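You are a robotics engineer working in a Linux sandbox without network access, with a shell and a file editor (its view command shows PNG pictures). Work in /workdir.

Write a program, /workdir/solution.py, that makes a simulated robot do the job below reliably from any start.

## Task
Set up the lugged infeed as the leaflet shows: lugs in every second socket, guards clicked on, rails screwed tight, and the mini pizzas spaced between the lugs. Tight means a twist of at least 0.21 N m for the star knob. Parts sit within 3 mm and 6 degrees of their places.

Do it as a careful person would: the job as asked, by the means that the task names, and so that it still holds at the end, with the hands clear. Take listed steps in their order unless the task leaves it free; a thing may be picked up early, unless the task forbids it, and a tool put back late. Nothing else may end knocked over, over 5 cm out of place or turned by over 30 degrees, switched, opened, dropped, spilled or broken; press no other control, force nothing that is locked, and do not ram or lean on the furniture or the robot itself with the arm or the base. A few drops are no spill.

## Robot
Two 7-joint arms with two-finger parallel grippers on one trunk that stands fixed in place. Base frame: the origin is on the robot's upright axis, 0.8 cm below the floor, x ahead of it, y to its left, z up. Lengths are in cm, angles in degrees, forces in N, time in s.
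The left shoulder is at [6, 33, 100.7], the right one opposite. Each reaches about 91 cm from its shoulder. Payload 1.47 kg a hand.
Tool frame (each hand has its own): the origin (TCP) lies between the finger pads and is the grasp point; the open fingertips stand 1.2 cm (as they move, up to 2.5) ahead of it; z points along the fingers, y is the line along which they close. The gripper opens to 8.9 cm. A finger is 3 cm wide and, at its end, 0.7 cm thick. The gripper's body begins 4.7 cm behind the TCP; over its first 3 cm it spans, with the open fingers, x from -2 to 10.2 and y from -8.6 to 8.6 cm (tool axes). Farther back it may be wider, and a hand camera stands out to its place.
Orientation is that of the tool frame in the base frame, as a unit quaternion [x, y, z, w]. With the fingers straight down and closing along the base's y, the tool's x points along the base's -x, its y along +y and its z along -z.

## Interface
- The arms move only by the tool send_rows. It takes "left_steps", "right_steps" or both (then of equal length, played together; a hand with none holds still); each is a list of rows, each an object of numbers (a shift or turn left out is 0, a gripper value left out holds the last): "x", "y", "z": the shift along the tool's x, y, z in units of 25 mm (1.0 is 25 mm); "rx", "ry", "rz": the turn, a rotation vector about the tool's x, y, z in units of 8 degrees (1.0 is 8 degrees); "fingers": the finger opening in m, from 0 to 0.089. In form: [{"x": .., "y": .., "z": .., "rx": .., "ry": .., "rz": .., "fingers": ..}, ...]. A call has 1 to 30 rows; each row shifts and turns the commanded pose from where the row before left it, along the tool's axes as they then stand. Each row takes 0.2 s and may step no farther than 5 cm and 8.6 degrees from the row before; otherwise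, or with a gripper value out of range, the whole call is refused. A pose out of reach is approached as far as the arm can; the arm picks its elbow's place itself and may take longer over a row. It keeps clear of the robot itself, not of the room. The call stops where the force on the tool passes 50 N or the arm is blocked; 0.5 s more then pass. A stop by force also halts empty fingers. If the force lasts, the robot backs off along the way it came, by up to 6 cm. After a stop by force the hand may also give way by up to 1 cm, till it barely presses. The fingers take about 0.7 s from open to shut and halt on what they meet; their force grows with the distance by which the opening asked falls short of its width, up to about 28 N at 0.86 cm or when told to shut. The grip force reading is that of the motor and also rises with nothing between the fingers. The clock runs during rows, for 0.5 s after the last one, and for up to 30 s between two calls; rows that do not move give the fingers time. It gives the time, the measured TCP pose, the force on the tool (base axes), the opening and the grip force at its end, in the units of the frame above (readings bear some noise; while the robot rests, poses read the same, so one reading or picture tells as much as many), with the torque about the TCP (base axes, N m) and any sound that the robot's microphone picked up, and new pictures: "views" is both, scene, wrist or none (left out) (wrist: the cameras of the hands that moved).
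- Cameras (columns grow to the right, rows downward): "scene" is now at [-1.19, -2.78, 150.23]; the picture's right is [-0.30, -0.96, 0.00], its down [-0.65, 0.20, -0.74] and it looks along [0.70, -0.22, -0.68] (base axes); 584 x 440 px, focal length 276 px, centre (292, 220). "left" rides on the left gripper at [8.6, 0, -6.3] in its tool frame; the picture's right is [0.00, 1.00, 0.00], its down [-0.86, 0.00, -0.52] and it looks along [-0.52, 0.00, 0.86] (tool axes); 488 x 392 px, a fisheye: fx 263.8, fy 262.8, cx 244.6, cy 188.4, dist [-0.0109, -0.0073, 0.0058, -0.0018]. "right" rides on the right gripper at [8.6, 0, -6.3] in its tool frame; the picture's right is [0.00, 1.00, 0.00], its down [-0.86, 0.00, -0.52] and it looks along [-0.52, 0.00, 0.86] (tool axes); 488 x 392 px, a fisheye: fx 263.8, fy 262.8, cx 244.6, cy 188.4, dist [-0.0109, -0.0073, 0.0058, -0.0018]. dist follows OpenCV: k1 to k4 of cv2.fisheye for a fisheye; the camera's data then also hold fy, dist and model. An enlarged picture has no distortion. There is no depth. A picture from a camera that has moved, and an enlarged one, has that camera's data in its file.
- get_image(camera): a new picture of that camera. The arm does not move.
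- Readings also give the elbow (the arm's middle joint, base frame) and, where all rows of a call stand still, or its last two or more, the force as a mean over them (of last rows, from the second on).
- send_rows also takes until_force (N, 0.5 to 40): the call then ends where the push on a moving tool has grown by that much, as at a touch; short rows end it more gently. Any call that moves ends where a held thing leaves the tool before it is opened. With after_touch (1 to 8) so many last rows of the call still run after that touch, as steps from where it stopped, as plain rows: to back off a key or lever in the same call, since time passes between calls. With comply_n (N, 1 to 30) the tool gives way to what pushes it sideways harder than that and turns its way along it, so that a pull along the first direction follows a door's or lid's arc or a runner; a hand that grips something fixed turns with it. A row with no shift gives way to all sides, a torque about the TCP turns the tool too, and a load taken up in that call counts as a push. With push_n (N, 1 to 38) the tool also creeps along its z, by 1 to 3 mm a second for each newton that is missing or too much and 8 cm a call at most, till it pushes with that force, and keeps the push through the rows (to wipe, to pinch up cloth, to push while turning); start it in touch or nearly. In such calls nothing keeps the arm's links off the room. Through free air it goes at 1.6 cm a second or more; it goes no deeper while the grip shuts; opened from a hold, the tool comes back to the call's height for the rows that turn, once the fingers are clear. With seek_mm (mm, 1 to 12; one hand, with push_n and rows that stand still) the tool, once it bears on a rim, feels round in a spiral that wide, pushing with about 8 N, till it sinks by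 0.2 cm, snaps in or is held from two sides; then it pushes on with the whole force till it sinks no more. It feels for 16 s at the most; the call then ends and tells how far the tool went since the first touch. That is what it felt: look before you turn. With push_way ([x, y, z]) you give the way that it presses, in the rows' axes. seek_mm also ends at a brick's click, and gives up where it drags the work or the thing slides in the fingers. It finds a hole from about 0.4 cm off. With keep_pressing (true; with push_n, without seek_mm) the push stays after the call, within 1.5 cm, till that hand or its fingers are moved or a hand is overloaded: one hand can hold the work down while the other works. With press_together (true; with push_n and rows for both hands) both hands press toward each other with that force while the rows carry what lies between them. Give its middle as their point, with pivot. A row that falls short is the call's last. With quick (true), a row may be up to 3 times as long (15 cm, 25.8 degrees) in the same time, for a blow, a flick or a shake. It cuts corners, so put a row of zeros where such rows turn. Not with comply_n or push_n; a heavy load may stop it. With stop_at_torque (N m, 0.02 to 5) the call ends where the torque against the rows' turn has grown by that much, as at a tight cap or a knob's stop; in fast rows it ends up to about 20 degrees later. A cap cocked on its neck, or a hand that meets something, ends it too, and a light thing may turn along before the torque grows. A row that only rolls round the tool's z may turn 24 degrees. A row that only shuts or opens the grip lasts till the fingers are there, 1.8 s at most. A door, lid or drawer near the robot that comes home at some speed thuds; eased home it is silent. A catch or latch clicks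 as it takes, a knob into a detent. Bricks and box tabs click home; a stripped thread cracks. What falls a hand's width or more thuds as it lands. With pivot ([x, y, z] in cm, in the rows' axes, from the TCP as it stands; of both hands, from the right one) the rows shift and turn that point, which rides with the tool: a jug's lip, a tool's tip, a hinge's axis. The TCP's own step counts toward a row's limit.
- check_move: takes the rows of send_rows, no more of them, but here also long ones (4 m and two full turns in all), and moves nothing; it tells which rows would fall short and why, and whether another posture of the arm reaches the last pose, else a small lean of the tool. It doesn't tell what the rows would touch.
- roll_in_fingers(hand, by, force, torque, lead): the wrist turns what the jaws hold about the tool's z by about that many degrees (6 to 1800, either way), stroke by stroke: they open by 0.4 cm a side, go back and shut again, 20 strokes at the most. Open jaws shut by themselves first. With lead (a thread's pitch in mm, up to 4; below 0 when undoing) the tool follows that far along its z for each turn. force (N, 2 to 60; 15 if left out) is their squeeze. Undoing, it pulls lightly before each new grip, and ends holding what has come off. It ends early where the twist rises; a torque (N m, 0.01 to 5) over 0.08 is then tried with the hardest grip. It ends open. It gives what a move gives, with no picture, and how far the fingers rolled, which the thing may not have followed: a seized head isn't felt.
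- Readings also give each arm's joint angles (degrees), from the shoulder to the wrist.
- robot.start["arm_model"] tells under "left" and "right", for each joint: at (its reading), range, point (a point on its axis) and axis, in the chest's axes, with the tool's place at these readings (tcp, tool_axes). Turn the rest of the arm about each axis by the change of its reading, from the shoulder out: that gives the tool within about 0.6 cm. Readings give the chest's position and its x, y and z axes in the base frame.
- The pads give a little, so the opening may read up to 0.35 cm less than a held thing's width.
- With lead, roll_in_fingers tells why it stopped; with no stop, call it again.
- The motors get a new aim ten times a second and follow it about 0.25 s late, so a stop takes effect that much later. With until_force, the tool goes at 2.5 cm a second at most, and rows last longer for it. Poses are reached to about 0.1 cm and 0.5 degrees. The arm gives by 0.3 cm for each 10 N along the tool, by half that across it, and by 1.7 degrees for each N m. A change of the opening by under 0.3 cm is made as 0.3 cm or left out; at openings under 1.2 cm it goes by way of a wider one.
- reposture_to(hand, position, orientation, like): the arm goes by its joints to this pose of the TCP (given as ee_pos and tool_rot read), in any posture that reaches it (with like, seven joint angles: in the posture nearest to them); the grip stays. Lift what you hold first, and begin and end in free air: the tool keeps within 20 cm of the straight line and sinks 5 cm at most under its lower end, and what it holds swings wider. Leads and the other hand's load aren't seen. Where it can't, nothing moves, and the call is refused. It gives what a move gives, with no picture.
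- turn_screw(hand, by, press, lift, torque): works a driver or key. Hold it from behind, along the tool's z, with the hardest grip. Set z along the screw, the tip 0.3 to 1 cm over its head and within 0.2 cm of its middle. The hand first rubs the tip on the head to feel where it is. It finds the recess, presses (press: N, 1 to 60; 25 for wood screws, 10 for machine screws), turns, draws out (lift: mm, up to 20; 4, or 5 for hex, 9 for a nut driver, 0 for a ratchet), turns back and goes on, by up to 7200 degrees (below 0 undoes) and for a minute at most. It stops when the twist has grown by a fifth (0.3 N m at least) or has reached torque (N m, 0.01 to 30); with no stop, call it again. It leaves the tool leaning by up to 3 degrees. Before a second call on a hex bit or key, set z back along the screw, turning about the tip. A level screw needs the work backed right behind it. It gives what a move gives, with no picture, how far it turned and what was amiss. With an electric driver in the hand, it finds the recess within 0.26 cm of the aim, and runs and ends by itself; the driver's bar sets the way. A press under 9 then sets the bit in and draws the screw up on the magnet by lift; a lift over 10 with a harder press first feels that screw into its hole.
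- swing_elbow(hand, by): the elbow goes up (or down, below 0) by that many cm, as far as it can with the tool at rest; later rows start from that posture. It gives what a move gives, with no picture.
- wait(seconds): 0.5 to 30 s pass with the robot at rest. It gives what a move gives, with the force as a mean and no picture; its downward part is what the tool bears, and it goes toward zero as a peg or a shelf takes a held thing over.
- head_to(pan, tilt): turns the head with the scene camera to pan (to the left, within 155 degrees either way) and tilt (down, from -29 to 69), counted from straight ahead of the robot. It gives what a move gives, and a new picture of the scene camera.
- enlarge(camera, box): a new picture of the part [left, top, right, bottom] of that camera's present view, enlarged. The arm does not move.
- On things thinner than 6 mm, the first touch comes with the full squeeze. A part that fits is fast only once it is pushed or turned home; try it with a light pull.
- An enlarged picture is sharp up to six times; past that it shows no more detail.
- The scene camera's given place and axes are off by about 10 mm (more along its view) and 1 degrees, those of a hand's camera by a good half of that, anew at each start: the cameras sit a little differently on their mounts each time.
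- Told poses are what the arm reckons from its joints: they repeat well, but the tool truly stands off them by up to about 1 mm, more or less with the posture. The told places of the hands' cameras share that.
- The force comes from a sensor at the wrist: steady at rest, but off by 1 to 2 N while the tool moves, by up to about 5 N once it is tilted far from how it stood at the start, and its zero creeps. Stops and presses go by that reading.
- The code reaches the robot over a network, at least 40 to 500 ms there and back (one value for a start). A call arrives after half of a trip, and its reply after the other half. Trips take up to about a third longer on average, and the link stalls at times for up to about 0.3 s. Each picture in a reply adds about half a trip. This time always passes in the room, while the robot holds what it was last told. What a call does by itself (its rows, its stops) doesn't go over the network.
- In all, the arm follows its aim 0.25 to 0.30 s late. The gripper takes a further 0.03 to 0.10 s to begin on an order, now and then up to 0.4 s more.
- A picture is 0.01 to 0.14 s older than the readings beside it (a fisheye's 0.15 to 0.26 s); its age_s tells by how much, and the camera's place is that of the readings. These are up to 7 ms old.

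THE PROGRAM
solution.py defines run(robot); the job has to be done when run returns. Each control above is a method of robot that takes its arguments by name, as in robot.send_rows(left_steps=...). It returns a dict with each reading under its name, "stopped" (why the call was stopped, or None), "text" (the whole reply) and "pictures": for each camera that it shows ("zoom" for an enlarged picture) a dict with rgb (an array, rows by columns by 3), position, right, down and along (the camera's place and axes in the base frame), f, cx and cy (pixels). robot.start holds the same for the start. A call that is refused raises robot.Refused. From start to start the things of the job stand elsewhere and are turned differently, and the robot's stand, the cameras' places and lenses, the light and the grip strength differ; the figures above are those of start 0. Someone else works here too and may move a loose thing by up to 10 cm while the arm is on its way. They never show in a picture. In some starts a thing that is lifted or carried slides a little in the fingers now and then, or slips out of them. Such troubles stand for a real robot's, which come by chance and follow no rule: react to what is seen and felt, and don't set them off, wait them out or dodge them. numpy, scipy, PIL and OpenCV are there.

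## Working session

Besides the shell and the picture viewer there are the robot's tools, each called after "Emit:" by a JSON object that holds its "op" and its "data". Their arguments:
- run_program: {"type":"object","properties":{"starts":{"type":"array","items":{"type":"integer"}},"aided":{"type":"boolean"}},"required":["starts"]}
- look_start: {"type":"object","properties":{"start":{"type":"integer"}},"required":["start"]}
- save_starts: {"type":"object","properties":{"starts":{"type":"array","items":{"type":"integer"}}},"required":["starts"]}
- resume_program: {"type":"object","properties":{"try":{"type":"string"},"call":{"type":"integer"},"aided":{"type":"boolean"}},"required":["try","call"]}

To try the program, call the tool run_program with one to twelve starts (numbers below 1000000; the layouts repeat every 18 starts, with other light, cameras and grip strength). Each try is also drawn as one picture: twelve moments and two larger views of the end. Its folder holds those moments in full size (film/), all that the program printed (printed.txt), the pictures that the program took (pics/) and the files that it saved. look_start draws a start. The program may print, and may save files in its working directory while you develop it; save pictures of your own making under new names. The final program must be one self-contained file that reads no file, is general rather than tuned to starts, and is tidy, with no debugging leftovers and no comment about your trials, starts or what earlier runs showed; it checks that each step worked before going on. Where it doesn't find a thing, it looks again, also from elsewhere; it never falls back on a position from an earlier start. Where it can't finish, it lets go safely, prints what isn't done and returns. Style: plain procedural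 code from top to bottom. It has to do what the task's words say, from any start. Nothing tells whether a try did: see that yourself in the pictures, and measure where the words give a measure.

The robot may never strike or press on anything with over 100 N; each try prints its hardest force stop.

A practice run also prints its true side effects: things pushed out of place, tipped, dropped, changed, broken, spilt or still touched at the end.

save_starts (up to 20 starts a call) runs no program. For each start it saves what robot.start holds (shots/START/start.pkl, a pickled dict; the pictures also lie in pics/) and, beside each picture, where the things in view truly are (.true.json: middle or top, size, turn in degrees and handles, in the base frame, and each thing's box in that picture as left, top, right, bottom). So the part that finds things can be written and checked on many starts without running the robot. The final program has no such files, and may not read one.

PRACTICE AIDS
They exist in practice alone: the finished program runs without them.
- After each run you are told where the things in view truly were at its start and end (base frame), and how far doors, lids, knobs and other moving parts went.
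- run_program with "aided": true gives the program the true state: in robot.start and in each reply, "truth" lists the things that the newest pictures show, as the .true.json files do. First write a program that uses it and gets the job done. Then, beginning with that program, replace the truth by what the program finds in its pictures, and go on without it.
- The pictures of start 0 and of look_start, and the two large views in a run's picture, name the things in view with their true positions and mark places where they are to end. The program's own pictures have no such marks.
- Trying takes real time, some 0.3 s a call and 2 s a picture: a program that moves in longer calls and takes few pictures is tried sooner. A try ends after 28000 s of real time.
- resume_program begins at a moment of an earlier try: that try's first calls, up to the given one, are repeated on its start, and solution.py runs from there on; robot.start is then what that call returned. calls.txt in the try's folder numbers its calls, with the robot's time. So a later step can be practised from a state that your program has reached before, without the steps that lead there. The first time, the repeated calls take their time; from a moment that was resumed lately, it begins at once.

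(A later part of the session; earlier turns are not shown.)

```bash
cd /workdir && cat src/a_base.py src/x_run.py
```

```text
"""Sets up the lugged infeed: lugs, guards, rails with their star knobs, then the pizzas.

Lengths are in cm, angles in degrees, poses are 4 x 4 matrices in the base frame.
The bed frame lies on top of the middle socket: x along the chain, y away from the robot.
A part's frame lies in the middle of its foot, with z up when it stands as it is fitted.
"""
import re
from contextlib import suppress
from functools import cache
from itertools import product
from types import SimpleNamespace

import cv2
import numpy as np
from numpy.linalg import inv, norm
from scipy import ndimage
from scipy.optimize import least_squares
from scipy.spatial import Delaunay
from scipy.spatial.transform import Rotation

# The infeed, in the bed frame.
WORK_HEIGHT = 80.0
TABLE_COLOUR = np.array([92.0, 101.0, 110.0])
TABLE_Z, TABLE_EDGE, FRONT_Y, LEAFLET_Y = -4.7, -21.0, -14.0, 28.0
DECK_Z = 0.3
LUG_SEAT = -1.4
BED_HALF = (31.1, 8.45)
SOCKET_XS = np.arange(-25.0, 26.0, 5.0)
BLOCK_X = 28.9
STUD_X, STUD_Y, STUD_TOP = 15.0, 6.55, 1.6
RAIL_Y = 3.75
HOVER, CARRY_HEIGHT, SWING_HEIGHT = 4.0, 4.8, 9.5
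KNOB_SEAT, KNOB_TRAVEL, THREAD_PITCH = 0.72, 0.75, 0.125
SNUG, TIGHT = 0.24, 0.36
TRAY_Z, BOARD_Z = TABLE_Z + 2.0, TABLE_Z + 0.8
PIZZA_GRIP = 4.65

# The robot.
SHOULDERS = {"left": (6.0, 33.0, 100.7), "right": (6.0, -33.0, 100.7)}
UPPER_ARM, FOREARM, WRIST_BACK, WRIST_SIDE = 29.77, 35.12, 24.7, 7.6
MAX_STRETCH = 64.0
FULL_OPENING = 8.9
UP = np.array([0.0, 0.0, 1.0])


class Mishap(Exception):
    """One attempt went wrong; another may work."""


class Unfinished(Exception):
    """A step of the job could not be done."""


# ---------------------------------------------------------------- poses

def wrap(angle, period=360.0):
    return (angle + period / 2) % period - period / 2


def frame(position=(0, 0, 0), turn=(0, 0, 0)):
    """The pose at a position, turned by a rotation vector."""
    pose = np.eye(4)
    pose[:3, :3] = cv2.Rodrigues(np.radians(np.array(turn, float)))[0]
    pose[:3, 3] = position
    return pose


def upright(position, yaw=0.0):
    return frame(position, (0, 0, yaw))


def shifted(pose, shift):
    return frame(shift) @ pose


def raised(pose, height):
    return shifted(pose, height * UP)


def turned(pose, turn, about):
    """The pose turned by a rotation vector (base axes) about a point."""
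    return frame(about, turn) @ frame(-np.asarray(about)) @ pose


def apply(pose, points):
    return np.asarray(points, float) @ pose[:3, :3].T + pose[:3, 3]


def turn_of(pose):
    return Rotation.from_matrix(pose[:3, :3]).as_rotvec(degrees=True)


def bearing(vector):
    return np.degrees(np.arctan2(vector[1], vector[0]))


def yaw_of(pose):
    return bearing(pose[:3, 0])


def tilt_of(pose):
    return np.degrees(np.arccos(np.clip(pose[2, 2], -1, 1)))


def lean(tilt, toward):
    """The rotation vector that swings hanging fingers out toward a bearing."""
    return tilt * np.array([np.sin(np.radians(toward)), -np.cos(np.radians(toward)), 0.0])


def tool_pose(position, heading, swing=(0, 0, 0)):
    """Fingers down, with the camera side toward the heading, then swung."""
    return frame(position, swing) @ upright((0, 0, 0), heading) @ np.diag([1.0, -1.0, -1.0, 1.0])


def heading_and_swing(pose):
    axis = np.cross(-UP, pose[:3, 2])
    swing = axis / max(norm(axis), 1e-9) * np.degrees(np.arctan2(norm(axis), -pose[2, 2]))
    return yaw_of(frame(turn=-swing) @ pose), swing


def box(x, y, z):
    """The corners of a box; a single number is a half width."""
    return np.array(list(product(*[(-s, s) if np.isscalar(s) else s for s in (x, y, z)])), float)


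# ---------------------------------------------------------------- moving an arm

def make_arm(robot, name):
    arm = SimpleNamespace(robot=robot, name=name, shoulder=np.array(SHOULDERS[name]),
                          lens=robot.start["pictures"][name], mount=np.eye(4), parked=False)
    arm.gain = np.ones(3)
    arm.side = 1 if name == "right" else -1
    arm.sounds, arm.width = "", None
    take_readings(arm, robot.start)
    arm.aim = arm.pose
    arm.camera = inv(arm.pose) @ told_pose(arm.lens)
    return arm


def take_readings(arm, reply):
    turn = Rotation.from_quat(reply[arm.name + "_tool_rot"]).as_rotvec(degrees=True)
    arm.pose = frame(reply[arm.name + "_ee_pos"], turn)
    arm.force = np.array(reply[arm.name + "_wrist_force"])
    arm.torque = np.array(reply[arm.name + "_torque"])
    arm.opening = reply[arm.name + "_opening"]
    arm.squeeze = reply[arm.name + "_grip_force"]
    arm.joints = reply[arm.name + "_joint angles"]
    arm.stopped = reply["stopped"]
    arm.sounds += "".join(row for row in reply["text"].splitlines() if row.startswith("heard"))


def tip_ahead(opening):
    """How far the fingertips stand ahead of the TCP."""
    return np.sqrt(5.5 ** 2 - (opening / 2 - 0.9) ** 2) - 3.0


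def outward(arm, point):
    return bearing(point - arm.shoulder)


def stretch(arm, pose):
    """The least distance from shoulder to wrist with the tool at this pose."""
    to_wrist = apply(pose, (0, 0, -WRIST_BACK)) - arm.shoulder
    along = to_wrist @ pose[:3, 2]
    return np.hypot(along, norm(to_wrist - along * pose[:3, 2]) - WRIST_SIDE)


def reaches(arm, *poses):
    return all(stretch(arm, pose) <= MAX_STRETCH for pose in poses)


def within_reach(arm, pose):
    """The pose, leant outward as little as the arm needs to get there."""
    position = pose[:3, 3]
    options = [turned(pose, lean(tilt, outward(arm, position)), position) for tilt in range(60)]
    return min(options, key=lambda option: max(stretch(arm, option), MAX_STRETCH + 0.1))


def fingertips_on(arm, point, opening, spin=0):
    """The most upright pose of the tool that has the lowest edges of the pads on a point."""
    tool = within_reach(arm, tool_pose(point + HOVER * UP, outward(arm, point) + spin))
    corners = apply(tool, np.concatenate(gripper_solids(opening)[:2]))
    return shifted(tool, point - corners[corners[:, 2] < corners[:, 2].min() + 0.03].mean(0))


def line(start, end, step=3.5, spin=None):
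    """Poses in steps of a row from one pose to another; spin is the change of heading."""
    (heading, swing), (last_heading, last_swing) = heading_and_swing(start), heading_and_swing(end)
    spin = wrap(last_heading - heading) if spin is None else spin
    way = end[:3, 3] - start[:3, 3]
    turn_step = 8.3 if norm([way, swing, last_swing]) > 1e-6 else 23.9
    turn = abs(spin) + norm(last_swing - swing)
    count = int(np.ceil(max(1, norm(way) / step, turn / turn_step)))
    return [tool_pose(start[:3, 3] + t * way, heading + t * spin, swing + t * (last_swing - swing))
            for t in np.arange(1, count + 1) / count]


def holds(arm):
    """Whether the part that the hand took is still between its fingers."""
    return arm.width is not None and abs(arm.opening - arm.width) < 0.7 and arm.squeeze > 0.8


def check_hold(arm):
    if arm.width is not None and not holds(arm):
        raise Mishap("the part is not in the fingers")


def send(arm, poses, opening=None, **options):
    """Drives the tool through the poses, a row each. False if the arm was stopped."""
    path = [arm.aim] + poses[:30]
    steps = [inv(a) @ b for a, b in zip(path, path[1:])]
    rows = [dict(zip(("x", "y", "z", "rx", "ry", "rz"),
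                     np.r_[step[:3, 3] / 2.5, turn_of(step) / 8].round(6).tolist()))
            for step in steps]
    if opening is not None:
        rows[0]["fingers"] = round(float(np.clip(opening, 0, FULL_OPENING)) / 100, 5)
    take_readings(arm, arm.robot.send_rows(**{arm.name + "_steps": rows}, **options))
    arm.parked = False
    arm.aim = arm.pose if arm.stopped or "push_n" in options else path[-1]
    rest = poses[30:]
    if "left the tool" in (arm.stopped or ""):
        # A light grip that settles is also reported as a loss, so the fingers are asked again.
        row = int((re.findall(r"row (\d+)", arm.stopped) or [len(rows)])[0])
        take_readings(arm, arm.robot.wait(seconds=0.5))
        rest = line(arm.aim, poses[row - 1], 0.4) + poses[row:]
    check_hold(arm)
    return not arm.stopped and (not rest or send(arm, rest, **options))


def move(arm, pose, step=3.5, **options):
    return send(arm, line(arm.aim, pose, step), **options)


def grip(arm, opening):
    send(arm, [arm.aim], opening)


def is_at(arm, pose, distance=0.14, angle=0.7):
    miss = inv(pose) @ arm.pose
    return norm(miss[:3, 3]) < distance and norm(turn_of(miss)) < angle


def settle(arm, pose):
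    """Moves to a pose in free air, and makes up for what the arm stays off it."""
    for _ in range(3):
        if not move(arm, pose):
            raise Mishap(arm.stopped)
        if is_at(arm, pose):
            return
        arm.aim = arm.pose
    if not is_at(arm, pose, 0.4, 1.5):
        raise Mishap("the arm did not get there")


def posture(arm, pose):
    """Rough joint angles for a pose, with the elbow straight above the line to the wrist."""
    wrist = apply(pose, (0, 0, -WRIST_BACK)) - arm.shoulder
    fingers = pose[:3, 2] @ upright((0, 0, 0), bearing(wrist))[:3, :3]
    tilt = np.arctan2(fingers[0], -fingers[2])
    up, out = wrist[2] - WRIST_SIDE * np.sin(tilt), norm(wrist[:2]) - WRIST_SIDE * np.cos(tilt)
    span = np.clip(np.hypot(up, out), 10, MAX_STRETCH)
    upper, fore = (np.degrees(np.arccos((a ** 2 + span ** 2 - b ** 2) / (2 * a * span)))
                   for a, b in ((UPPER_ARM, FOREARM), (FOREARM, UPPER_ARM)))
    shoulder, elbow = bearing((up, out)) - upper - 10.2, upper + fore + 23.0
    roll = np.clip(wrap(bearing(wrist) - heading_and_swing(pose)[0]), -170, 170)
    return np.array([arm.side * bearing(wrist), shoulder, 0, elbow, 0,
                     180 - np.degrees(tilt) - shoulder - elbow, arm.side * roll])


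def swing_to(arm, pose):
    """Goes to a pose by the joints, which also brings the elbow back up."""
    take_readings(arm, arm.robot.reposture_to(
        hand=arm.name, position=pose[:3, 3].tolist(), like=posture(arm, pose).tolist(),
        orientation=Rotation.from_matrix(pose[:3, :3]).as_quat().tolist()))
    arm.parked = False
    arm.aim = pose if is_at(arm, pose) else arm.pose
    if arm.stopped:
        raise Mishap(arm.stopped)


def wrist_spin(arm, pose):
    """The change of heading toward a pose that keeps the last joint inside its range."""
    ways = [outward(arm, end[:3, 3]) for end in (arm.aim, pose)]
    rolls = [wrap(heading_and_swing(end)[0] - way) for end, way in zip((arm.aim, pose), ways)]
    spin = rolls[1] - rolls[0] + wrap(ways[1] - ways[0])
    return wrap(spin) if abs(wrap(spin)) < 20 else spin


def lifted(arm, pose, height):
    """The pose raised until all of the gripper is this high over the sockets."""
    lowest = apply(pose, np.concatenate(gripper_solids(3.0)))[:, 2].min()
    return raised(pose, max(0.0, arm.bed[2, 3] + height - lowest))


def follow(arm, corners):
    """Goes along the corners of a way; an arm that gets out of shape is set right higher up."""
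    way = [arm.aim] + [within_reach(arm, corner) for corner in corners]
    if not send(arm, [row for a, b in zip(way, way[1:]) for row in line(a, b)]):
        raise Mishap(arm.stopped)
    if abs(arm.joints[2]) > 50 or not is_at(arm, arm.aim, 1, 3):
        swing_over(arm, way[-1])
    settle(arm, way[-1])


def swing_over(arm, pose):
    """Lifts the hand well clear of the work, and swings it to the same height over a pose."""
    move(arm, within_reach(arm, lifted(arm, arm.aim, SWING_HEIGHT)))
    over = within_reach(arm, lifted(arm, pose, SWING_HEIGHT))
    try:
        swing_to(arm, over)
    except arm.robot.Refused:
        send(arm, line(arm.aim, over, spin=wrist_spin(arm, over)))


def travel(arm, pose, height, step=3.0):
    """Goes straight up, across at a height and down to the pose."""
    start, end = lifted(arm, arm.aim, height), lifted(arm, pose, height)
    follow(arm, line(arm.aim, start, step) + line(start, end, step, wrist_spin(arm, pose)))
    if not is_at(arm, pose):
        settle(arm, pose)


def park(arm):
    """Puts an empty hand out of the way, beside the robot."""
    if not arm.parked:
        heading = outward(arm, arm.bed[:3, 3]) - 80 * arm.side
        swing_over(arm, tool_pose(apply(upright(arm.shoulder, heading), (48, 0, 0)), heading))
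        arm.parked = True


def go(arm, pose, opening):
    """Brings an empty hand to a pose above the work."""
    park(arm.other)
    if not is_at(arm, pose, 15, 30):
        swing_over(arm, pose)
    elif not is_at(arm, pose, 1.5, 30):
        travel(arm, within_reach(arm, lifted(arm, pose, CARRY_HEIGHT)), CARRY_HEIGHT)
    if abs(arm.opening - opening) > 0.2:
        grip(arm, opening)
    if not is_at(arm, pose):
        settle(arm, pose)


# ---------------------------------------------------------------- the job

def get_ready(job):
    """Finds and measures the infeed, and surveys the parts around it."""
    bed = find_bed(job.robot, job.hands)
    for arm in job.hands:
        arm.bed = bed
    for arm in job.hands[::-1]:
        if norm((apply(bed, (10 * arm.side, 0, 0)) - arm.shoulder)[:2]) < 80:
            calibrate(arm)
            job.arms.append(arm)
    if not job.arms:
        raise Unfinished("the infeed is out of reach")
    for x, y in LOOKOUTS[6::-1]:
        view, bed = look_down(job, x, y)
        if not job.fixtures:
            note_board(job, view, bed)
        note_parts(job, view, bed)


def fit_lugs(job):
    find(job, LUG, np.eye(4))
    lugs = np.array([part.pose[:3, 3] for part in job.parts if part.kind is LUG])
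    middle, half = (lugs.max(0) + lugs.min(0)) / 2, np.ptp(lugs, axis=0)[:2] / 2 + 2.6
    job.fixtures.append((upright(middle), half, 0, TABLE_Z + 2))
    for x in SOCKET_XS[::-2]:
        fit(job, LUG, upright((x, 0, LUG_SEAT)))


def fit_guards(job):
    for x in (BLOCK_X, -BLOCK_X):
        fit(job, GUARD, upright((x, 0, DECK_Z)))


def fit_rails(job):
    """Fits the far rail and the near one, and sees that the far one has stayed on its studs."""
    side = nearest_arm(job, (0, 0, 0)).side
    far, near = (SimpleNamespace(kind=RAIL, pose=upright((x * side, 17, TABLE_Z)), doubtful=False,
                                 fitted=False, placed=False, lie=None) for x in (25, -25))
    for rail, y, yaw in ((far, RAIL_Y, 180), (near, -RAIL_Y, 0), (far, RAIL_Y, 180)):
        fit_rail(job, rail, upright((0, y, DECK_Z), yaw))


def fit_knobs(job):
    for x, y in product((STUD_X, -STUD_X), (STUD_Y, -STUD_Y)):
        fit(job, KNOB, upright((x, y, KNOB_SEAT)))


def still_at(job, part, goal):
    """Whether a part that only lies in its place is still there; if not, it is loose again."""
    arm = nearest_arm(job, goal[:3, 3])
    part.fitted = False
    try:
        inspect(job, arm, part)
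        part.fitted = distance(part.pose, goal) < 0.24
    except Mishap as trouble:
        recover(job, arm, part, trouble)
    return part.fitted


def place_pizzas(job):
    """Sets a pizza between each two lugs, the toppings in turn, and then looks them all over."""
    goals = [upright((x, 0, DECK_Z)) for x in SOCKET_XS[1::2]]
    pizzas = [None] * len(goals)
    for _ in range(4):
        gaps = [k for k, pizza in enumerate(pizzas)
                if not (pizza and still_at(job, pizza, goals[k]))]
        if not gaps:
            return
        for k in gaps:
            pizzas[k] = fit(job, PIZZA, goals[k], "spinach" if k % 2 else "pepperoni")
    raise Unfinished("the pizzas did not stay in their places")


def run(robot):
    left, right = hands = [make_arm(robot, name) for name in SHOULDERS]
    left.other, right.other = right, left
    job = SimpleNamespace(robot=robot, hands=hands, arms=[], parts=[], fixtures=[], ghosts=[],
                          astray=None, looks=0, random=np.random.default_rng(0))
    steps = {"lugs": fit_lugs, "guards": fit_guards, "rails": fit_rails,
             "star knobs": fit_knobs, "pizzas": place_pizzas}
    try:
        get_ready(job)
        for name in list(steps):
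            steps[name](job)
            del steps[name]
        print("The infeed is set up.")
    except (Unfinished, Mishap, robot.Refused) as trouble:
        print(f"Stopped, since {trouble}. Not done: {', '.join(steps)}.")
    for arm in hands:
        with suppress(Mishap, robot.Refused):
            if not arm.parked:
                set_down(arm)
                park(arm)
```

```bash
cd /workdir && python3 dev/summ.py 042_start20{0,2,3,4,5,6,7,8} | grep -E "==|knob|pizza|END" | cut -c1-330
```

```text
== 042_start200
479 fit . knob 15,7: [r8] 0.14+++++++++++++++++++++++++++++++++++ T-0.01++.07+.06+.14+.25+.23+.20+.31+.31+.27+.26
682 fit . knob 15,-7: [r0] 0.09+++++++++++++++++ T-0.12++.02+.09+.12+.19+.23+.14+.16+.25+.18+.26+.20+.16+.22+.45
853 fit . knob -15,7: [l0] 0.09+++++++++++++++++ T-0.04++-.01+.05+.18+.13+.19+.28+.12+.35+.21+.36
1000 fit . knob -15,-7: [l0] 0.08+++++++++++++++++++ T-0.02+.10+.08+.16+.15+.20+.33+.33+.31+.26
1138 fit . pizza -20,0: [r0] 0.00 [l0] 0.01
1178 fit . pizza -10,0: [r12] -0.02
1202 fit . pizza 0,0: [r4] -0.01
1226 fit . pizza 10,0: [r8] -0.06
1248 fit . pizza 20,0: [r0] <1255 the part is not in the fingers.> L E1.00 [r0] 0.09 <1312 PRINT The infeed is set up.>
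1316   2145  END cpu 67
== 042_start202
497 fit . knob 15,7: [r0] q0.74 0.10+++++++++++++++++ T-0.13+.11+.14+.36
595 fit . knob 15,-7: [r0] q0.65 -0.01 [r12] 0.14+++++++++++++++++ T-0.18++.14+.18+.23+.36+.26+.24+.30+.30
753 fit . knob -15,7: [l8] 0.06+++++++++++++++++++++++++++++++++++ T-0.05++.09+.07+.14+.12+.24+.16+.37
937 fit . knob -15,-7: [l0] 0.08+++++++++++++++++ T-0.07++.08+.12+.09+.13+.24+.26+.32+.31+.23+.29
1081 fit . pizza -20,0: [r0] 0.01 [l0] 0.01
1122 fit . pizza -10,0: [r8] 0.02
1145 fit . pizza 0,0: [r0] -0.00
1165 fit . pizza 10,0: [r0] 0.02
1186 fit . pizza 20,0: [r0] 0.00 <1228 PRINT The infeed is set up.>
1232   2124  END cpu 53
== 042_start203
447 fit . knob 15,7: [r8] 0.06+++++++++++++++++++++++++++++++++++ T-0.21+-.13++.15+.14+.10+.25+.37
621 fit . knob 15,-7: [r0] 0.10+++++++++++++++++ T-0.15+-.05++.11+.07+.16+.26+.23+.34+.35+.21+.15
764 fit . knob -15,7: [l0] 0.17++ 0.33++ 0.29++ 0.35++ 0.20+++++++++++++++++++ T-0.06+.10+.19+.23+.27+.20+.12+.14+.31+.23+.16
936 fit . knob -15,-7: [l12] 0.13+++++++++++++++++++ T-0.1+.07+.15+.22+.22+.25+.29+.39
1066 fit . pizza -20,0: [r0] 0.58 [l0] 0.01
1108 fit . pizza -10,0: [r0] -0.01 [l0] -0.05
1148 fit . pizza 0,0: [r4] 0.02
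1172 fit . pizza 10,0: [r0] -0.03
1192 fit . pizza 20,0: [r0] 0.00 <1233 PRINT The infeed is set up.>
1237   2504  END cpu 55
== 042_start204
493 fit . knob 15,7: [r4] 0.24+++++++++++++++++++++++++++++++++++ T-0.05++.01+.11+.12+.12+.21+.29+.33+.36
679 fit . knob 15,-7: [r0] 0.08+++++++++++++++++ T-0.14++.02+.10+.16+.34+.25+.21+.43
802 fit . knob -15,7: [r0] 0.00 [l12] 0.14+++++++++++++++++++++++++++++++++++ T-0.08++.03+.13+.18+.32+.03+.14+.37
1011 fit . knob -15,-7: [l0] 0.10+++++++++++++++++++ T-0.09+.06+.09+.15+.17+.28+.30+.33+.43
1142 fit . pizza -20,0: [r16] 0.02
1168 fit . pizza -10,0: [r4] <1176 the held thing left the tool; the commanded p> 0.05
1191 fit . pizza 0,0: [r0] <1199 the held thing left the tool; the commanded p> <1200 the part is not in the fingers.> L E1.00 [r0] -0.03
1235 fit . pizza 10,0: [r12] <1244 the held thing left the tool; the commanded p> <1245 the part is not in the fingers.> L E1.00 [r8] <1270 the part is not in the fingers.> L E1.00 [r12] <1294 the held thing left the tool; the commanded p> -0.08
1309 fit . pizza 20,0: [r0] -0.03 <1356 PRINT The infeed is set up.>
1360   2139  END cpu 82
== 042_start205
502 fit . knob 15,7: [r0] 0.20+++++++++++++++++ T-0.14+.06++.04+.17+.27+.16+.29+.29+.27+.21+.32+.24
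654 fit . knob 15,-7: [r0] 0.66+++++++++++++++++ T-0.2++.14+.12+.12+.16+.28+.33+.19+.24
784 fit . knob -15,7: [l16] 0.21+++++++++++++++++++++++++++++++++++ T-0.18+-.00+.08+.18++-.01+.13+.23+.28+.24+.13+.03
991 fit . knob -15,-7: [l0] 0.15+++++++++++++++++ T0.07++.03+.03+.07+.07+.18+.16+.36+.32+.14+.22
1134 fit . pizza -20,0: [r12] -0.02
1158 fit . pizza -10,0: [r0] 0.01
1183 fit . pizza 0,0: [r0] <1192 the pizza is not where it was.> L E1.00 [r0] <1214 the held thing left the tool; the commanded p> <1215 the part is not in the fingers.> L E1.00 [r0] -0.05
1251 fit . pizza 10,0: [r0] 0.00
1272 fit . pizza 20,0: [r0] -0.04 <1317 PRINT The infeed is set up.>
1321   2398  END cpu 51
== 042_start206
445 fit . knob 15,7: [r0] 0.08+++++++++++++++++ T-0.18+.16++.20+.12+.15+.18+.18+.18+.12+.07+.19+.25+.30+.23+.16+.07 T-0.62+.04+.23+.20+.46
654 fit . knob 15,-7: [r0] 0.12+++++++++++++++++++ T-0.06+-.07+-.12+-.05+.09+.02+.24+.34+.41
786 fit . knob -15,7: [l0] 0.25+++++++++++++++++ T-0.13++.07+.09+.08+.16+.15+.27+.38
911 fit . knob -15,-7: [r4] <922 the knob is not where it was.> L E0.96 [l4] 0.07+++++++++++++++++ T-0.07++.02+.18+.16+.13+.36
1047 fit . pizza -20,0: [r0] <1057 the held thing left the tool; the commanded p> <1058 the part is not in the fingers.> L E1.00 [r0] -0.01 [l0] <1102 the held thing left the tool; the commanded p> <1103 the part is not in the fingers.> L E1.00 [l0] 0.00
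1143 fit . pizza -10,0: [r8] <1155 the held thing left the tool; the commanded p> <1156 the part is not in the fingers.> L E1.00 [r8] -0.02
1192 fit . pizza 0,0: [r0] <1201 the held thing left the tool; the commanded p> <1202 the part is not in the fingers.> L E1.00 [r0] -0.02
1237 fit . pizza 10,0: [r0] 0.01
1258 fit . pizza 20,0: [r0] -0.03 <1302 PRINT The infeed is set up.>
1306   2128  END cpu 88
== 042_start207
467 fit . knob 15,7: [l0] -0.02 [r8] 0.15+++++++++++++++++ T-0.17+.11++.09+.23+.22+.28+.33+.28+.33
628 fit . knob 15,-7: [r0] 0.06+++++++++++++++++ T-0.14++.11+.22+.21+.20+.34+.29+.27+.33+.39
764 fit . knob -15,7: [l22] 0.07+++++++++++++++++++++++++++++++++++ T0.08++-.00+.09+.17+.17+.15+.35+.34+.39
961 fit . knob -15,-7: [l0] 0.09+++++++++++++++++ T-0.05++.02+-.02+.06+.09+.19+.29+.25+.30+.29+.35+.26+.50
1119 fit . pizza -20,0: [r0] 0.00 [l0] -0.01
1159 fit . pizza -10,0: [r8] -0.00
1182 fit . pizza 0,0: [r0] 0.00
1203 fit . pizza 10,0: [r0] 0.01
1224 fit . pizza 20,0: [r0] -0.01 <1269 PRINT The infeed is set up.>
1273   2053  END cpu 66
== 042_start208
514 fit . knob 15,7: [r0] 0.08+++++++++++++++++ T-0.15++.09+.10+.14+.24+.12+.23+.24+.13+.20+.21+.12+.12+.36+.24+.11 T-0.5+.21+.27+.20+-.10+.25+.53
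738 fit . knob 15,-7: [r0] 0.19+++++++++++++++++ T-0.1+-.00++-.02+-.08+-.05+-.16+.02+.12+.16+.19+.27+.19+.43
896 fit . knob -15,7: [l4] 0.09+++++++++++++++++++++++++++++++++++++ T-0.2+.04+.12+.07+.34+.32+.23+.35+.24+.07
1094 fit . knob -15,-7: [l12] 0.07+++++++++++++++++ T-0.03++-.02+.05+.08+.21+.09+.24+.38
1222 fit . pizza -20,0: [r0] <1231 the held thing left the tool; the commanded p> -0.05 [l0] 0.01
1264 fit . pizza -10,0: [r0] -0.01 [l0] -0.00
1303 fit . pizza 0,0: [r0] 0.02
1328 fit . pizza 10,0: [r0] -0.00
1349 fit . pizza 20,0: [r0] -0.02 <1391 PRINT The infeed is set up.>
1395   2600  END cpu 68
```

```bash
cd /workdir && dev/L 042_start201 1063 1125 200; ls runs/042_start201 runs/042_start201/film; cat dev/hooks.py | head -150
```

```text
1063 1484 inspect . right knob(15.00,-6.55,0.72 y149.7 t0.0) -> None 
1063 1484 q 0.93
1063 1484 now knob(15.15,-6.58,0.72 y160.2 t0.0)
1063 1484 fit -> knob(15.00,-6.55,0.72 y0.0 t0.0) 
1063 1484 > fit . knob (-15.00,6.55,0.72 y0.0 t0.0) 
1063 1484 route . knob(-7.60,-14.80,-4.70 y124.6 t0.0) (-15.00,6.55,0.72 y0.0 t0.0) 0 -> leg[left c49 grasp(-0.24,0.42,4.23 y-60.0 t150.0) end(-15.00,6.55,0.72 y-165.0 t0.0) True 120] 
1063 1484 > pick . left knob(-7.60,-14.80,-4.70 y124.6 t0.0) grasp(-0.24,0.42,4.23 y-60.0 t150.0) 
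1070 1493 inspect . left knob(-7.60,-14.80,-4.70 y124.6 t0.0) -> None 
1070 1493 q 0.98
1070 1493 now knob(-7.58,-14.56,-4.70 y124.9 t0.0)
1073 1498 close_on left 3.08 0 -> None at(-7.82,-14.99,-0.45 y64.5 t150.0) F[-1.02 -1.63 -0.7 ] T[ 0.21 -0.19 -0.04] w3.08 g27.6 J[ 44 28 -8 127 -11 -5 17]
1073 1498 pick -> (-1.70,0.00,3.93 y-63.5 t150.0) 
1073 1498 > put . left knob(-7.58,-14.56,-4.70 y124.9 t0.0) (-1.70,0.00,3.93 y-63.5 t150.0) leg[left c49 grasp(-0.24,0.42,4.23 y-60.0 t150.0) end(-15.00,6.55,0.72 y-165.0 t0.0) True 120] 
1076 1506 carried (-14.99,6.56,4.54 y-165.1 t0.3)
1077 1508 > start_thread left (74.79,1.82,84.92 y38.3 t150.0) [75.18 2.13 79.92] 
1079 1510 lower left (74.79,1.82,84.92 y38.3 t150.0) 3 0.40 -> 0.24 at(-14.48,6.22,5.96 y134.8 t149.9) F[ 0.9 -0.8 -0.7] T[ 0.22 -0.14 -0.2 ] w3.08 g28.0 J[ 45 66 -32 48 0 60 72]
1081 1514 twist left [75.18 2.13 79.92] -60 8 -> True at(-15.21,6.19,5.77 y74.9 t149.8) F[ 1.06 8.08 -3.1 ] T[ 0.41 -0.34 -0.13] w3.08 g28.2 J[25 46 -2 82 -1 22 4]
1083 1516 > screw_knob left leg[left c49 grasp(-0.24,0.42,4.23 y-60.0 t150.0) end(-15.00,6.55,0.72 y-165.0 t0.0) True 120] 
1084 1519 STOP stopped in row 8 (left hand): the torque grew by the amount asked; the commanded pose is now the measured one
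1084 1519 twist left [75.18 2.13 79.92] -59.97 23.90 stop_at_torque=0.12 -> False at(-15.43,6.40,5.51 y15.1 t149.8) F[-0.63 -1.48 0.4 ] T[ 0.28 -0.22 0.15] w3.08 g28.1 J[ 1 63 33 55 -2 54 -67]
1086 1524 twist left [75.18 2.13 79.92] 119.90 -> True at(-14.78,6.24,5.59 y135.4 t149.9) F[-1.75 -1.41 0.1 ] T[ 0.17 -0.22 -0.23] w4.35 g0.1 J[ 45 66 -32 48 0 60 72]
1088 1525 close_on left 3.08 -> None at(-14.53,6.26,5.74 y135.1 t150.1) F[-0.19 1.59 -0.5 ] T[ 0.24 -0.23 -0.25] w3.08 g27.9 J[ 45 65 -32 48 0 60 72]
1090 1527 twist left [75.18 2.13 79.92] -4 2 -> True at(-14.61,6.26,5.73 y131.4 t150.0) F[-0.5 2.56 1.2 ] T[ 0.14 -0.22 -0.23] w3.08 g28.4 J[ 46 63 -31 53 0 55 68]
1096 1534 held_twist left -> -0.24 
1097 1534 twist left [75.18 2.13 79.92] -4 2 -> True at(-14.66,6.27,5.74 y127.3 t150.0) F[0.45 3.88 0.3 ] T[ 0.3 -0.2 -0.23] w3.08 g28.0 J[ 46 60 -30 58 -1 51 65]
1103 1541 held_twist left -> -0.23 
1104 1542 twist left [75.18 2.13 79.92] -4 2 -> True at(-14.71,6.25,5.73 y123.2 t149.9) F[-0.15 4.71 -0.2 ] T[ 0.3 -0.21 -0.19] w3.08 g27.6 J[ 46 58 -29 62 -2 47 61]
1110 1549 held_twist left -> -0.20 
1111 1550 twist left [75.18 2.13 79.92] -4 2 -> True at(-14.76,6.24,5.73 y118.8 t149.9) F[ 0.24 7.38 -0.4 ] T[ 0.05 -0.18 -0.21] w3.08 g28.1 J[ 46 56 -28 66 -2 43 57]
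1117 1556 held_twist left -> -0.25 
1118 1557 twist left [75.18 2.13 79.92] -4 2 -> True at(-14.80,6.25,5.72 y115.1 t149.7) F[-0.19 4.21 -0.2 ] T[ 0.34 -0.19 -0.18] w3.08 g28.0 J[ 46 55 -27 69 -2 40 53]
1124 1564 held_twist left -> -0.20 
1125 1565 twist left [75.18 2.13 79.92] -4 2 -> True at(-14.84,6.25,5.71 y111.1 t149.9) F[ 0.36 4.67 -0.4 ] T[ 0.35 -0.18 -0.16] w3.08 g27.7 J[ 45 53 -25 71 -3 37 49]
runs/042_start201:
calls.txt
film
film.png
job1063.pkl
job113.pkl
job130.pkl
job164.pkl
job182.pkl
job204.pkl
job222.pkl
job2320.pkl
job239.pkl
job2451.pkl
job2474.pkl
job2488.pkl
job2519.pkl
job254.pkl
job2540.pkl
job2561.pkl
job2604.pkl
job2618.pkl
job2638.pkl
job2670.pkl
job2681.pkl
job2702.pkl
job272.pkl
job2734.pkl
job2745.pkl
job2765.pkl
job2785.pkl
job2805.pkl
job2825.pkl
job2857.pkl
job2869.pkl
job2889.pkl
job304.pkl
job332.pkl
job361.pkl
job381.pkl
job385.pkl
job406.pkl
job427.pkl
job465.pkl
job469.pkl
job472.pkl
job927.pkl
log.txt
pics
printed.txt
solution.py
views.pkl

runs/042_start201/film:
00_0s.png
01_64s.png
02_181s.png
03_360s.png
04_688s.png
05_947s.png
06_1435s.png
07_1956s.png
08_2403s.png
09_2805s.png
10_3450s.png
11_3849s.png


# ==== DEV HOOKS
import pickle as _pk, time as _tm, traceback as _tb, builtins as _bi
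np.set_printoptions(suppress=True,precision=2,linewidth=220)
class _S: drop=None; drops={}; t=0; n=0; depth=0; truth=None; f=None; job=None; views=0
def note(*a):
    if _S.f is None: _S.f=open('log.txt','w')
    _bi.print(f'{_S.n:4d} {_S.t:6.0f} '+' '*_S.depth,*a,file=_S.f,flush=True)
def print(*a): note('PRINT',*a); _bi.print(_S.n,*a)
def _p(P): return f'({P[0,3]:.2f},{P[1,3]:.2f},{P[2,3]:.2f} y{yaw_of(P):.1f} t{tilt_of(P):.1f})'
def _f(x):
    if isinstance(x,np.ndarray): return _p(x) if x.shape==(4,4) else (str(x) if x.size<8 else 'arr')
    if isinstance(x,SimpleNamespace):
        if hasattr(x,'name'): return x.name+''.join(f'#{i}' for i,k in enumerate(FALLEN) if k is x)
        if hasattr(x,'kind'): return _f(x.kind)+_p(x.pose)+(f'?{x.quality:.2f}' if getattr(x,'doubtful',0) else '')
        if hasattr(x,'grasp'): return f'leg[{x.arm.name} c{x.cost:.0f} {_f(x.grasp)} end{_p(x.end)} {x.final} {getattr(x,"stroke","")}]' if hasattr(x,'end') else f'any[{x.arm.name} c{x.cost:.0f} {_f(x.grasp)} w{x.grasp.opening}]'
        if hasattr(x,'pinch'): return f'rleg[{x.arm.name} x{x.pinch.middle[0]:.1f} c{x.pinch.cost:.0f} r{x.pinch.roll} end{_p(x.end)}]'
        if hasattr(x,'width'): return f'grasp{_p(x.pose)}'
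        return '.'
    if isinstance(x,(float,np.floating)): return f'{x:.2f}'
    if isinstance(x,tuple): return '('+','.join(map(_f,x))+')'
    if isinstance(x,list): return f'list{len(x)}'
    return str(x)[:40]
def _state(a): return f'at{_p(inv(a.bed)@a.pose)} F{a.force@a.bed[:3,:3]} T{a.torque@a.bed[:3,:3]} w{a.opening} g{a.squeeze} J{np.round(a.joints).astype(int)}'
def _wrap(name,state=False,pre=False,post=None):
    g=globals()
    if name not in g: return
    fn=g[name]
    def w(*a,**k):
        args=' '.join(map(_f,a))+' '+' '.join(f'{q}={_f(v)}' for q,v in k.items())
        if pre: note('>',name,args)
        _S.depth+=1
        try: r=fn(*a,**k)
        finally: _S.depth-=1
        if not pre or r is not None: note(name,'' if pre else args,'->',_f(r),_state(a[0]) if state else '')
        if post: post(r,*a)
        return r
    g[name]=w
class _R:
    def __init__(s,r): s.r=r; s.start=r.start; s.Refused=r.Refused
    def __getattr__(s,n):
        def call(**k):
            _S.n+=1
            cut=None
            if _S.drop and n=='send_rows':
                key=[q for q in k if q.endswith('_steps')][0]; rows=k[key]; cut=int(_S.rng.integers(0,len(rows)))
                k[key]=rows[:cut+2]; rows[cut]['fingers']=min(.089,_S.drop/100+.012); _S.drop=None
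            try: r=getattr(s.r,n)(**k)
            except s.r.Refused as e: note('REFUSED',n,e); raise
            if cut is not None: r=dict(r,stopped=f'stopped in row {cut+1}: FORCED the held thing left the tool')
            _S.t=r.get('time',_S.t); _S.truth=r.get('truth',_S.truth)
            h=[l for l in r['text'].splitlines() if l.startswith('heard')]
            if h: note('HEARD',h)
            if r['stopped'] and 'as much as was asked' not in r['stopped']: note('STOP',r['stopped'][:150])
            return r
        return call
_ALL=KINDS[:2]+[RAIL]+KINDS[2:]+FALLEN
def _pp(p): return p and dict(vars(p),kind=[k is p.kind for k in _ALL].index(True))
def _save(job,name):
    arms=[dict({k:v for k,v in vars(a).items() if k not in('robot','other')},lens=dict(a.lens,rgb=np.zeros(a.lens['rgb'].shape[:2]+(0,)))) for a in job.hands]
    _pk.dump(dict(arms=arms,use=[a.name for a in job.arms],fixtures=job.fixtures,parts=[*map(_pp,job.parts)],ghosts=[*map(_pp,job.ghosts)],astray=_pp(job.astray)),open(name,'wb'))
def _load(robot):
    import base64,zlib
    d=_pk.loads(zlib.decompress(base64.b64decode(_JOB))); arms=[SimpleNamespace(**a,robot=robot) for a in d['arms']]
    arms[0].other,arms[1].other=arms[1],arms[0]
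    for a in arms: take_readings(a,robot.start); a.aim=a.pose; a.parked=a.parked and not _MID
    U=lambda p:p and SimpleNamespace(**dict(p,kind=_ALL[p['kind']]))
    return SimpleNamespace(looks=0,random=np.random.default_rng(0),robot=robot,hands=arms,arms=[a for n in d['use'] for a in arms if a.name==n],fixtures=d['fixtures'],astray=U(d['astray']),ghosts=[*map(U,d['ghosts'])],parts=[*map(U,d['parts'])])
_find=find
def find(job,*a):
    _S.job=job; _save(job,f'job{_S.n}.pkl'); return _find(job,*a)
def _view(v,arm,pic):
    _pk.dump(dict(n=_S.n,hand=arm.name,mount=arm.mount,gain=arm.gain,bed=arm.bed,camera=arm.camera,opening=arm.opening,truth=_S.truth,pic=dict(pic,rgb=cv2.imencode('.png',pic['rgb'])[1])),open('views.pkl','ab'))
def _truth(r,arm,part,*a):
    note('    now',_f(part))
    T=[t for t in _S.truth or [] if part.kind.name in t['name']]
    if T:
        t=min(T,key=lambda t:norm(t['centre']-(arm.bed@part.pose)[:3,3])); note('    true',apply(inv(arm.bed),t['centre']),round(t['yaw']-yaw_of(arm.bed),1),t['tilt'])
_hv=hand_view
def hand_view(arm,pic):
    v=_hv(arm,pic); _view(v,arm,pic); return v
_ms=measure
def measure(*a,**k):
    r=_ms(*a,**k); _S.q=r[0]; return r
for _n in ('fit','pick','put','press_guard','screw_knob','fit_rail','drag_rail','carry_rail','seat_rail','tip_rail','pinch_rail','free','dislodge','slide'): _wrap(_n,pre=True)
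for _n in ('lower','twist','close_on','travel','go','let_go'): _wrap(_n,state=True)
for _n in ('route','any_grasp','find_bed','bed_in_scene','held_twist'): _wrap(_n)
_wrap('greenest_line'); _wrap('survey_rail',post=lambda r,*a:note('    q',round(_S.q,2)))
_lr=locate_rail
def locate_rail(job,rail):
    _S.job=job; _S.kind='rail'; _save(job,f'job{_S.n}.pkl'); _lr(job,rail); note('locate_rail',rail.lie); _truth(0,job.arms[0],rail)
_wrap('inspect',post=lambda r,j,*a:(note('    q',round(_S.q,2)),_truth(r,*a)))
_wrap('feel_deck',pre=True); _wrap('look_down'); _wrap('best_posture'); _wrap('examine',post=lambda r,j,p,*_:_truth(r,j.arms[0],p)); _wrap('start_thread',pre=True)
_wrap('adjust',post=lambda r,a,S,*_:note('    ',[len(s[1]) for s in S],a.mount[:3,3],turn_of(a.mount),_p(a.bed),round(yaw_of(a.bed),2)))
_wrap('note_parts',post=lambda r,job,*a:note('    parts',*[_f(p) for p in job.parts if not p.fitted]))
_carry=carry
def carry(job,arm,part,held,tool):
    _carry(job,arm,part,held,tool); note('carried',_p(inv(arm.bed)@arm.pose@held))
    if _S.truth and part.kind.righted is None and globals().get('_INHAND'):
        look_closely(arm,apply(arm.pose@held,box(3,3,(0,4))))
        T=[t for t in _S.truth if part.kind.name in t['name'] and norm(t['centre']-arm.pose[:3,3])<6]
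        if T: note('INHAND',apply(inv(arm.pose),T[0]['centre'])-apply(held,(0,0,bounds(part.kind)[1][2]/2)),T[0]['tilt'])
_tr=follow
def follow(arm,*a):
    if arm.width and _S.drops.get(_S.kind,0)>0 and _S.rng.random()<_S.p:
        _S.drops[_S.kind]-=1; _S.drop=max(arm.width,5.4*(_S.kind=='pizza'))
    return _tr(arm,*a)
_find2=find
def find(job,kind,*a): _S.kind=kind.name; return _find2(job,kind,*a)
_run=run
def run(robot):
    _S.rng=np.random.default_rng(int(robot.start['pictures']['left']['rgb'].sum()) if robot.start.get('pictures',{}).get('left') else 1); _S.drops=dict(globals().get('_DROPS',{})); _S.p=globals().get('_P',.4); _S.kind=None
    try: _run(_R(robot))
    except Exception: note(_tb.format_exc()); raise
    note('END cpu',round(_tm.process_time()))
    if 'truth' in robot.start and _S.job:
        T=robot.get_image(camera='scene')['truth']; b=_S.job.arms[0].bed
        P={round(l[0]/5)*5:t['centre'] for t in T for l in [apply(inv(b),t['centre'])] if 'lug' in t['name'] and abs(l[1])<.5 and abs(l[2]-.9)<.4 and abs(l[0])<26}
        if len(P)>2:
            u=np.array(list(P)); A=np.linalg.lstsq(np.c_[np.ones(len(u)),u],np.array(list(P.values())),rcond=None)[0]; b=upright(A[0]-.89*UP,bearing(A[1]))
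        G={'lug':[(x,0,.89) for x in SOCKET_XS[::2]],'guard':[(x,0,1.3) for x in (-28.9,28.9)],'rail':[(0,y,1.05) for y in (-5.6,5.6)],'knob':box(15,6.55,(2.07,)),'pizza':[(x,0,1.15) for x in SOCKET_XS[1::2]]}
        note('END verdict',*[f"{k}x{len(E)} {max(E)[0]:.2f}/{max(e[1] for e in E)}" for k,g in G.items() for E in [[(norm(np.subtract(g,apply(inv(b),t['centre'])),axis=1).min(),t['tilt']) for t in T if k in t['name'] and 'board' not in t['name'] and 'tray' not in t['name']]] if E])
```

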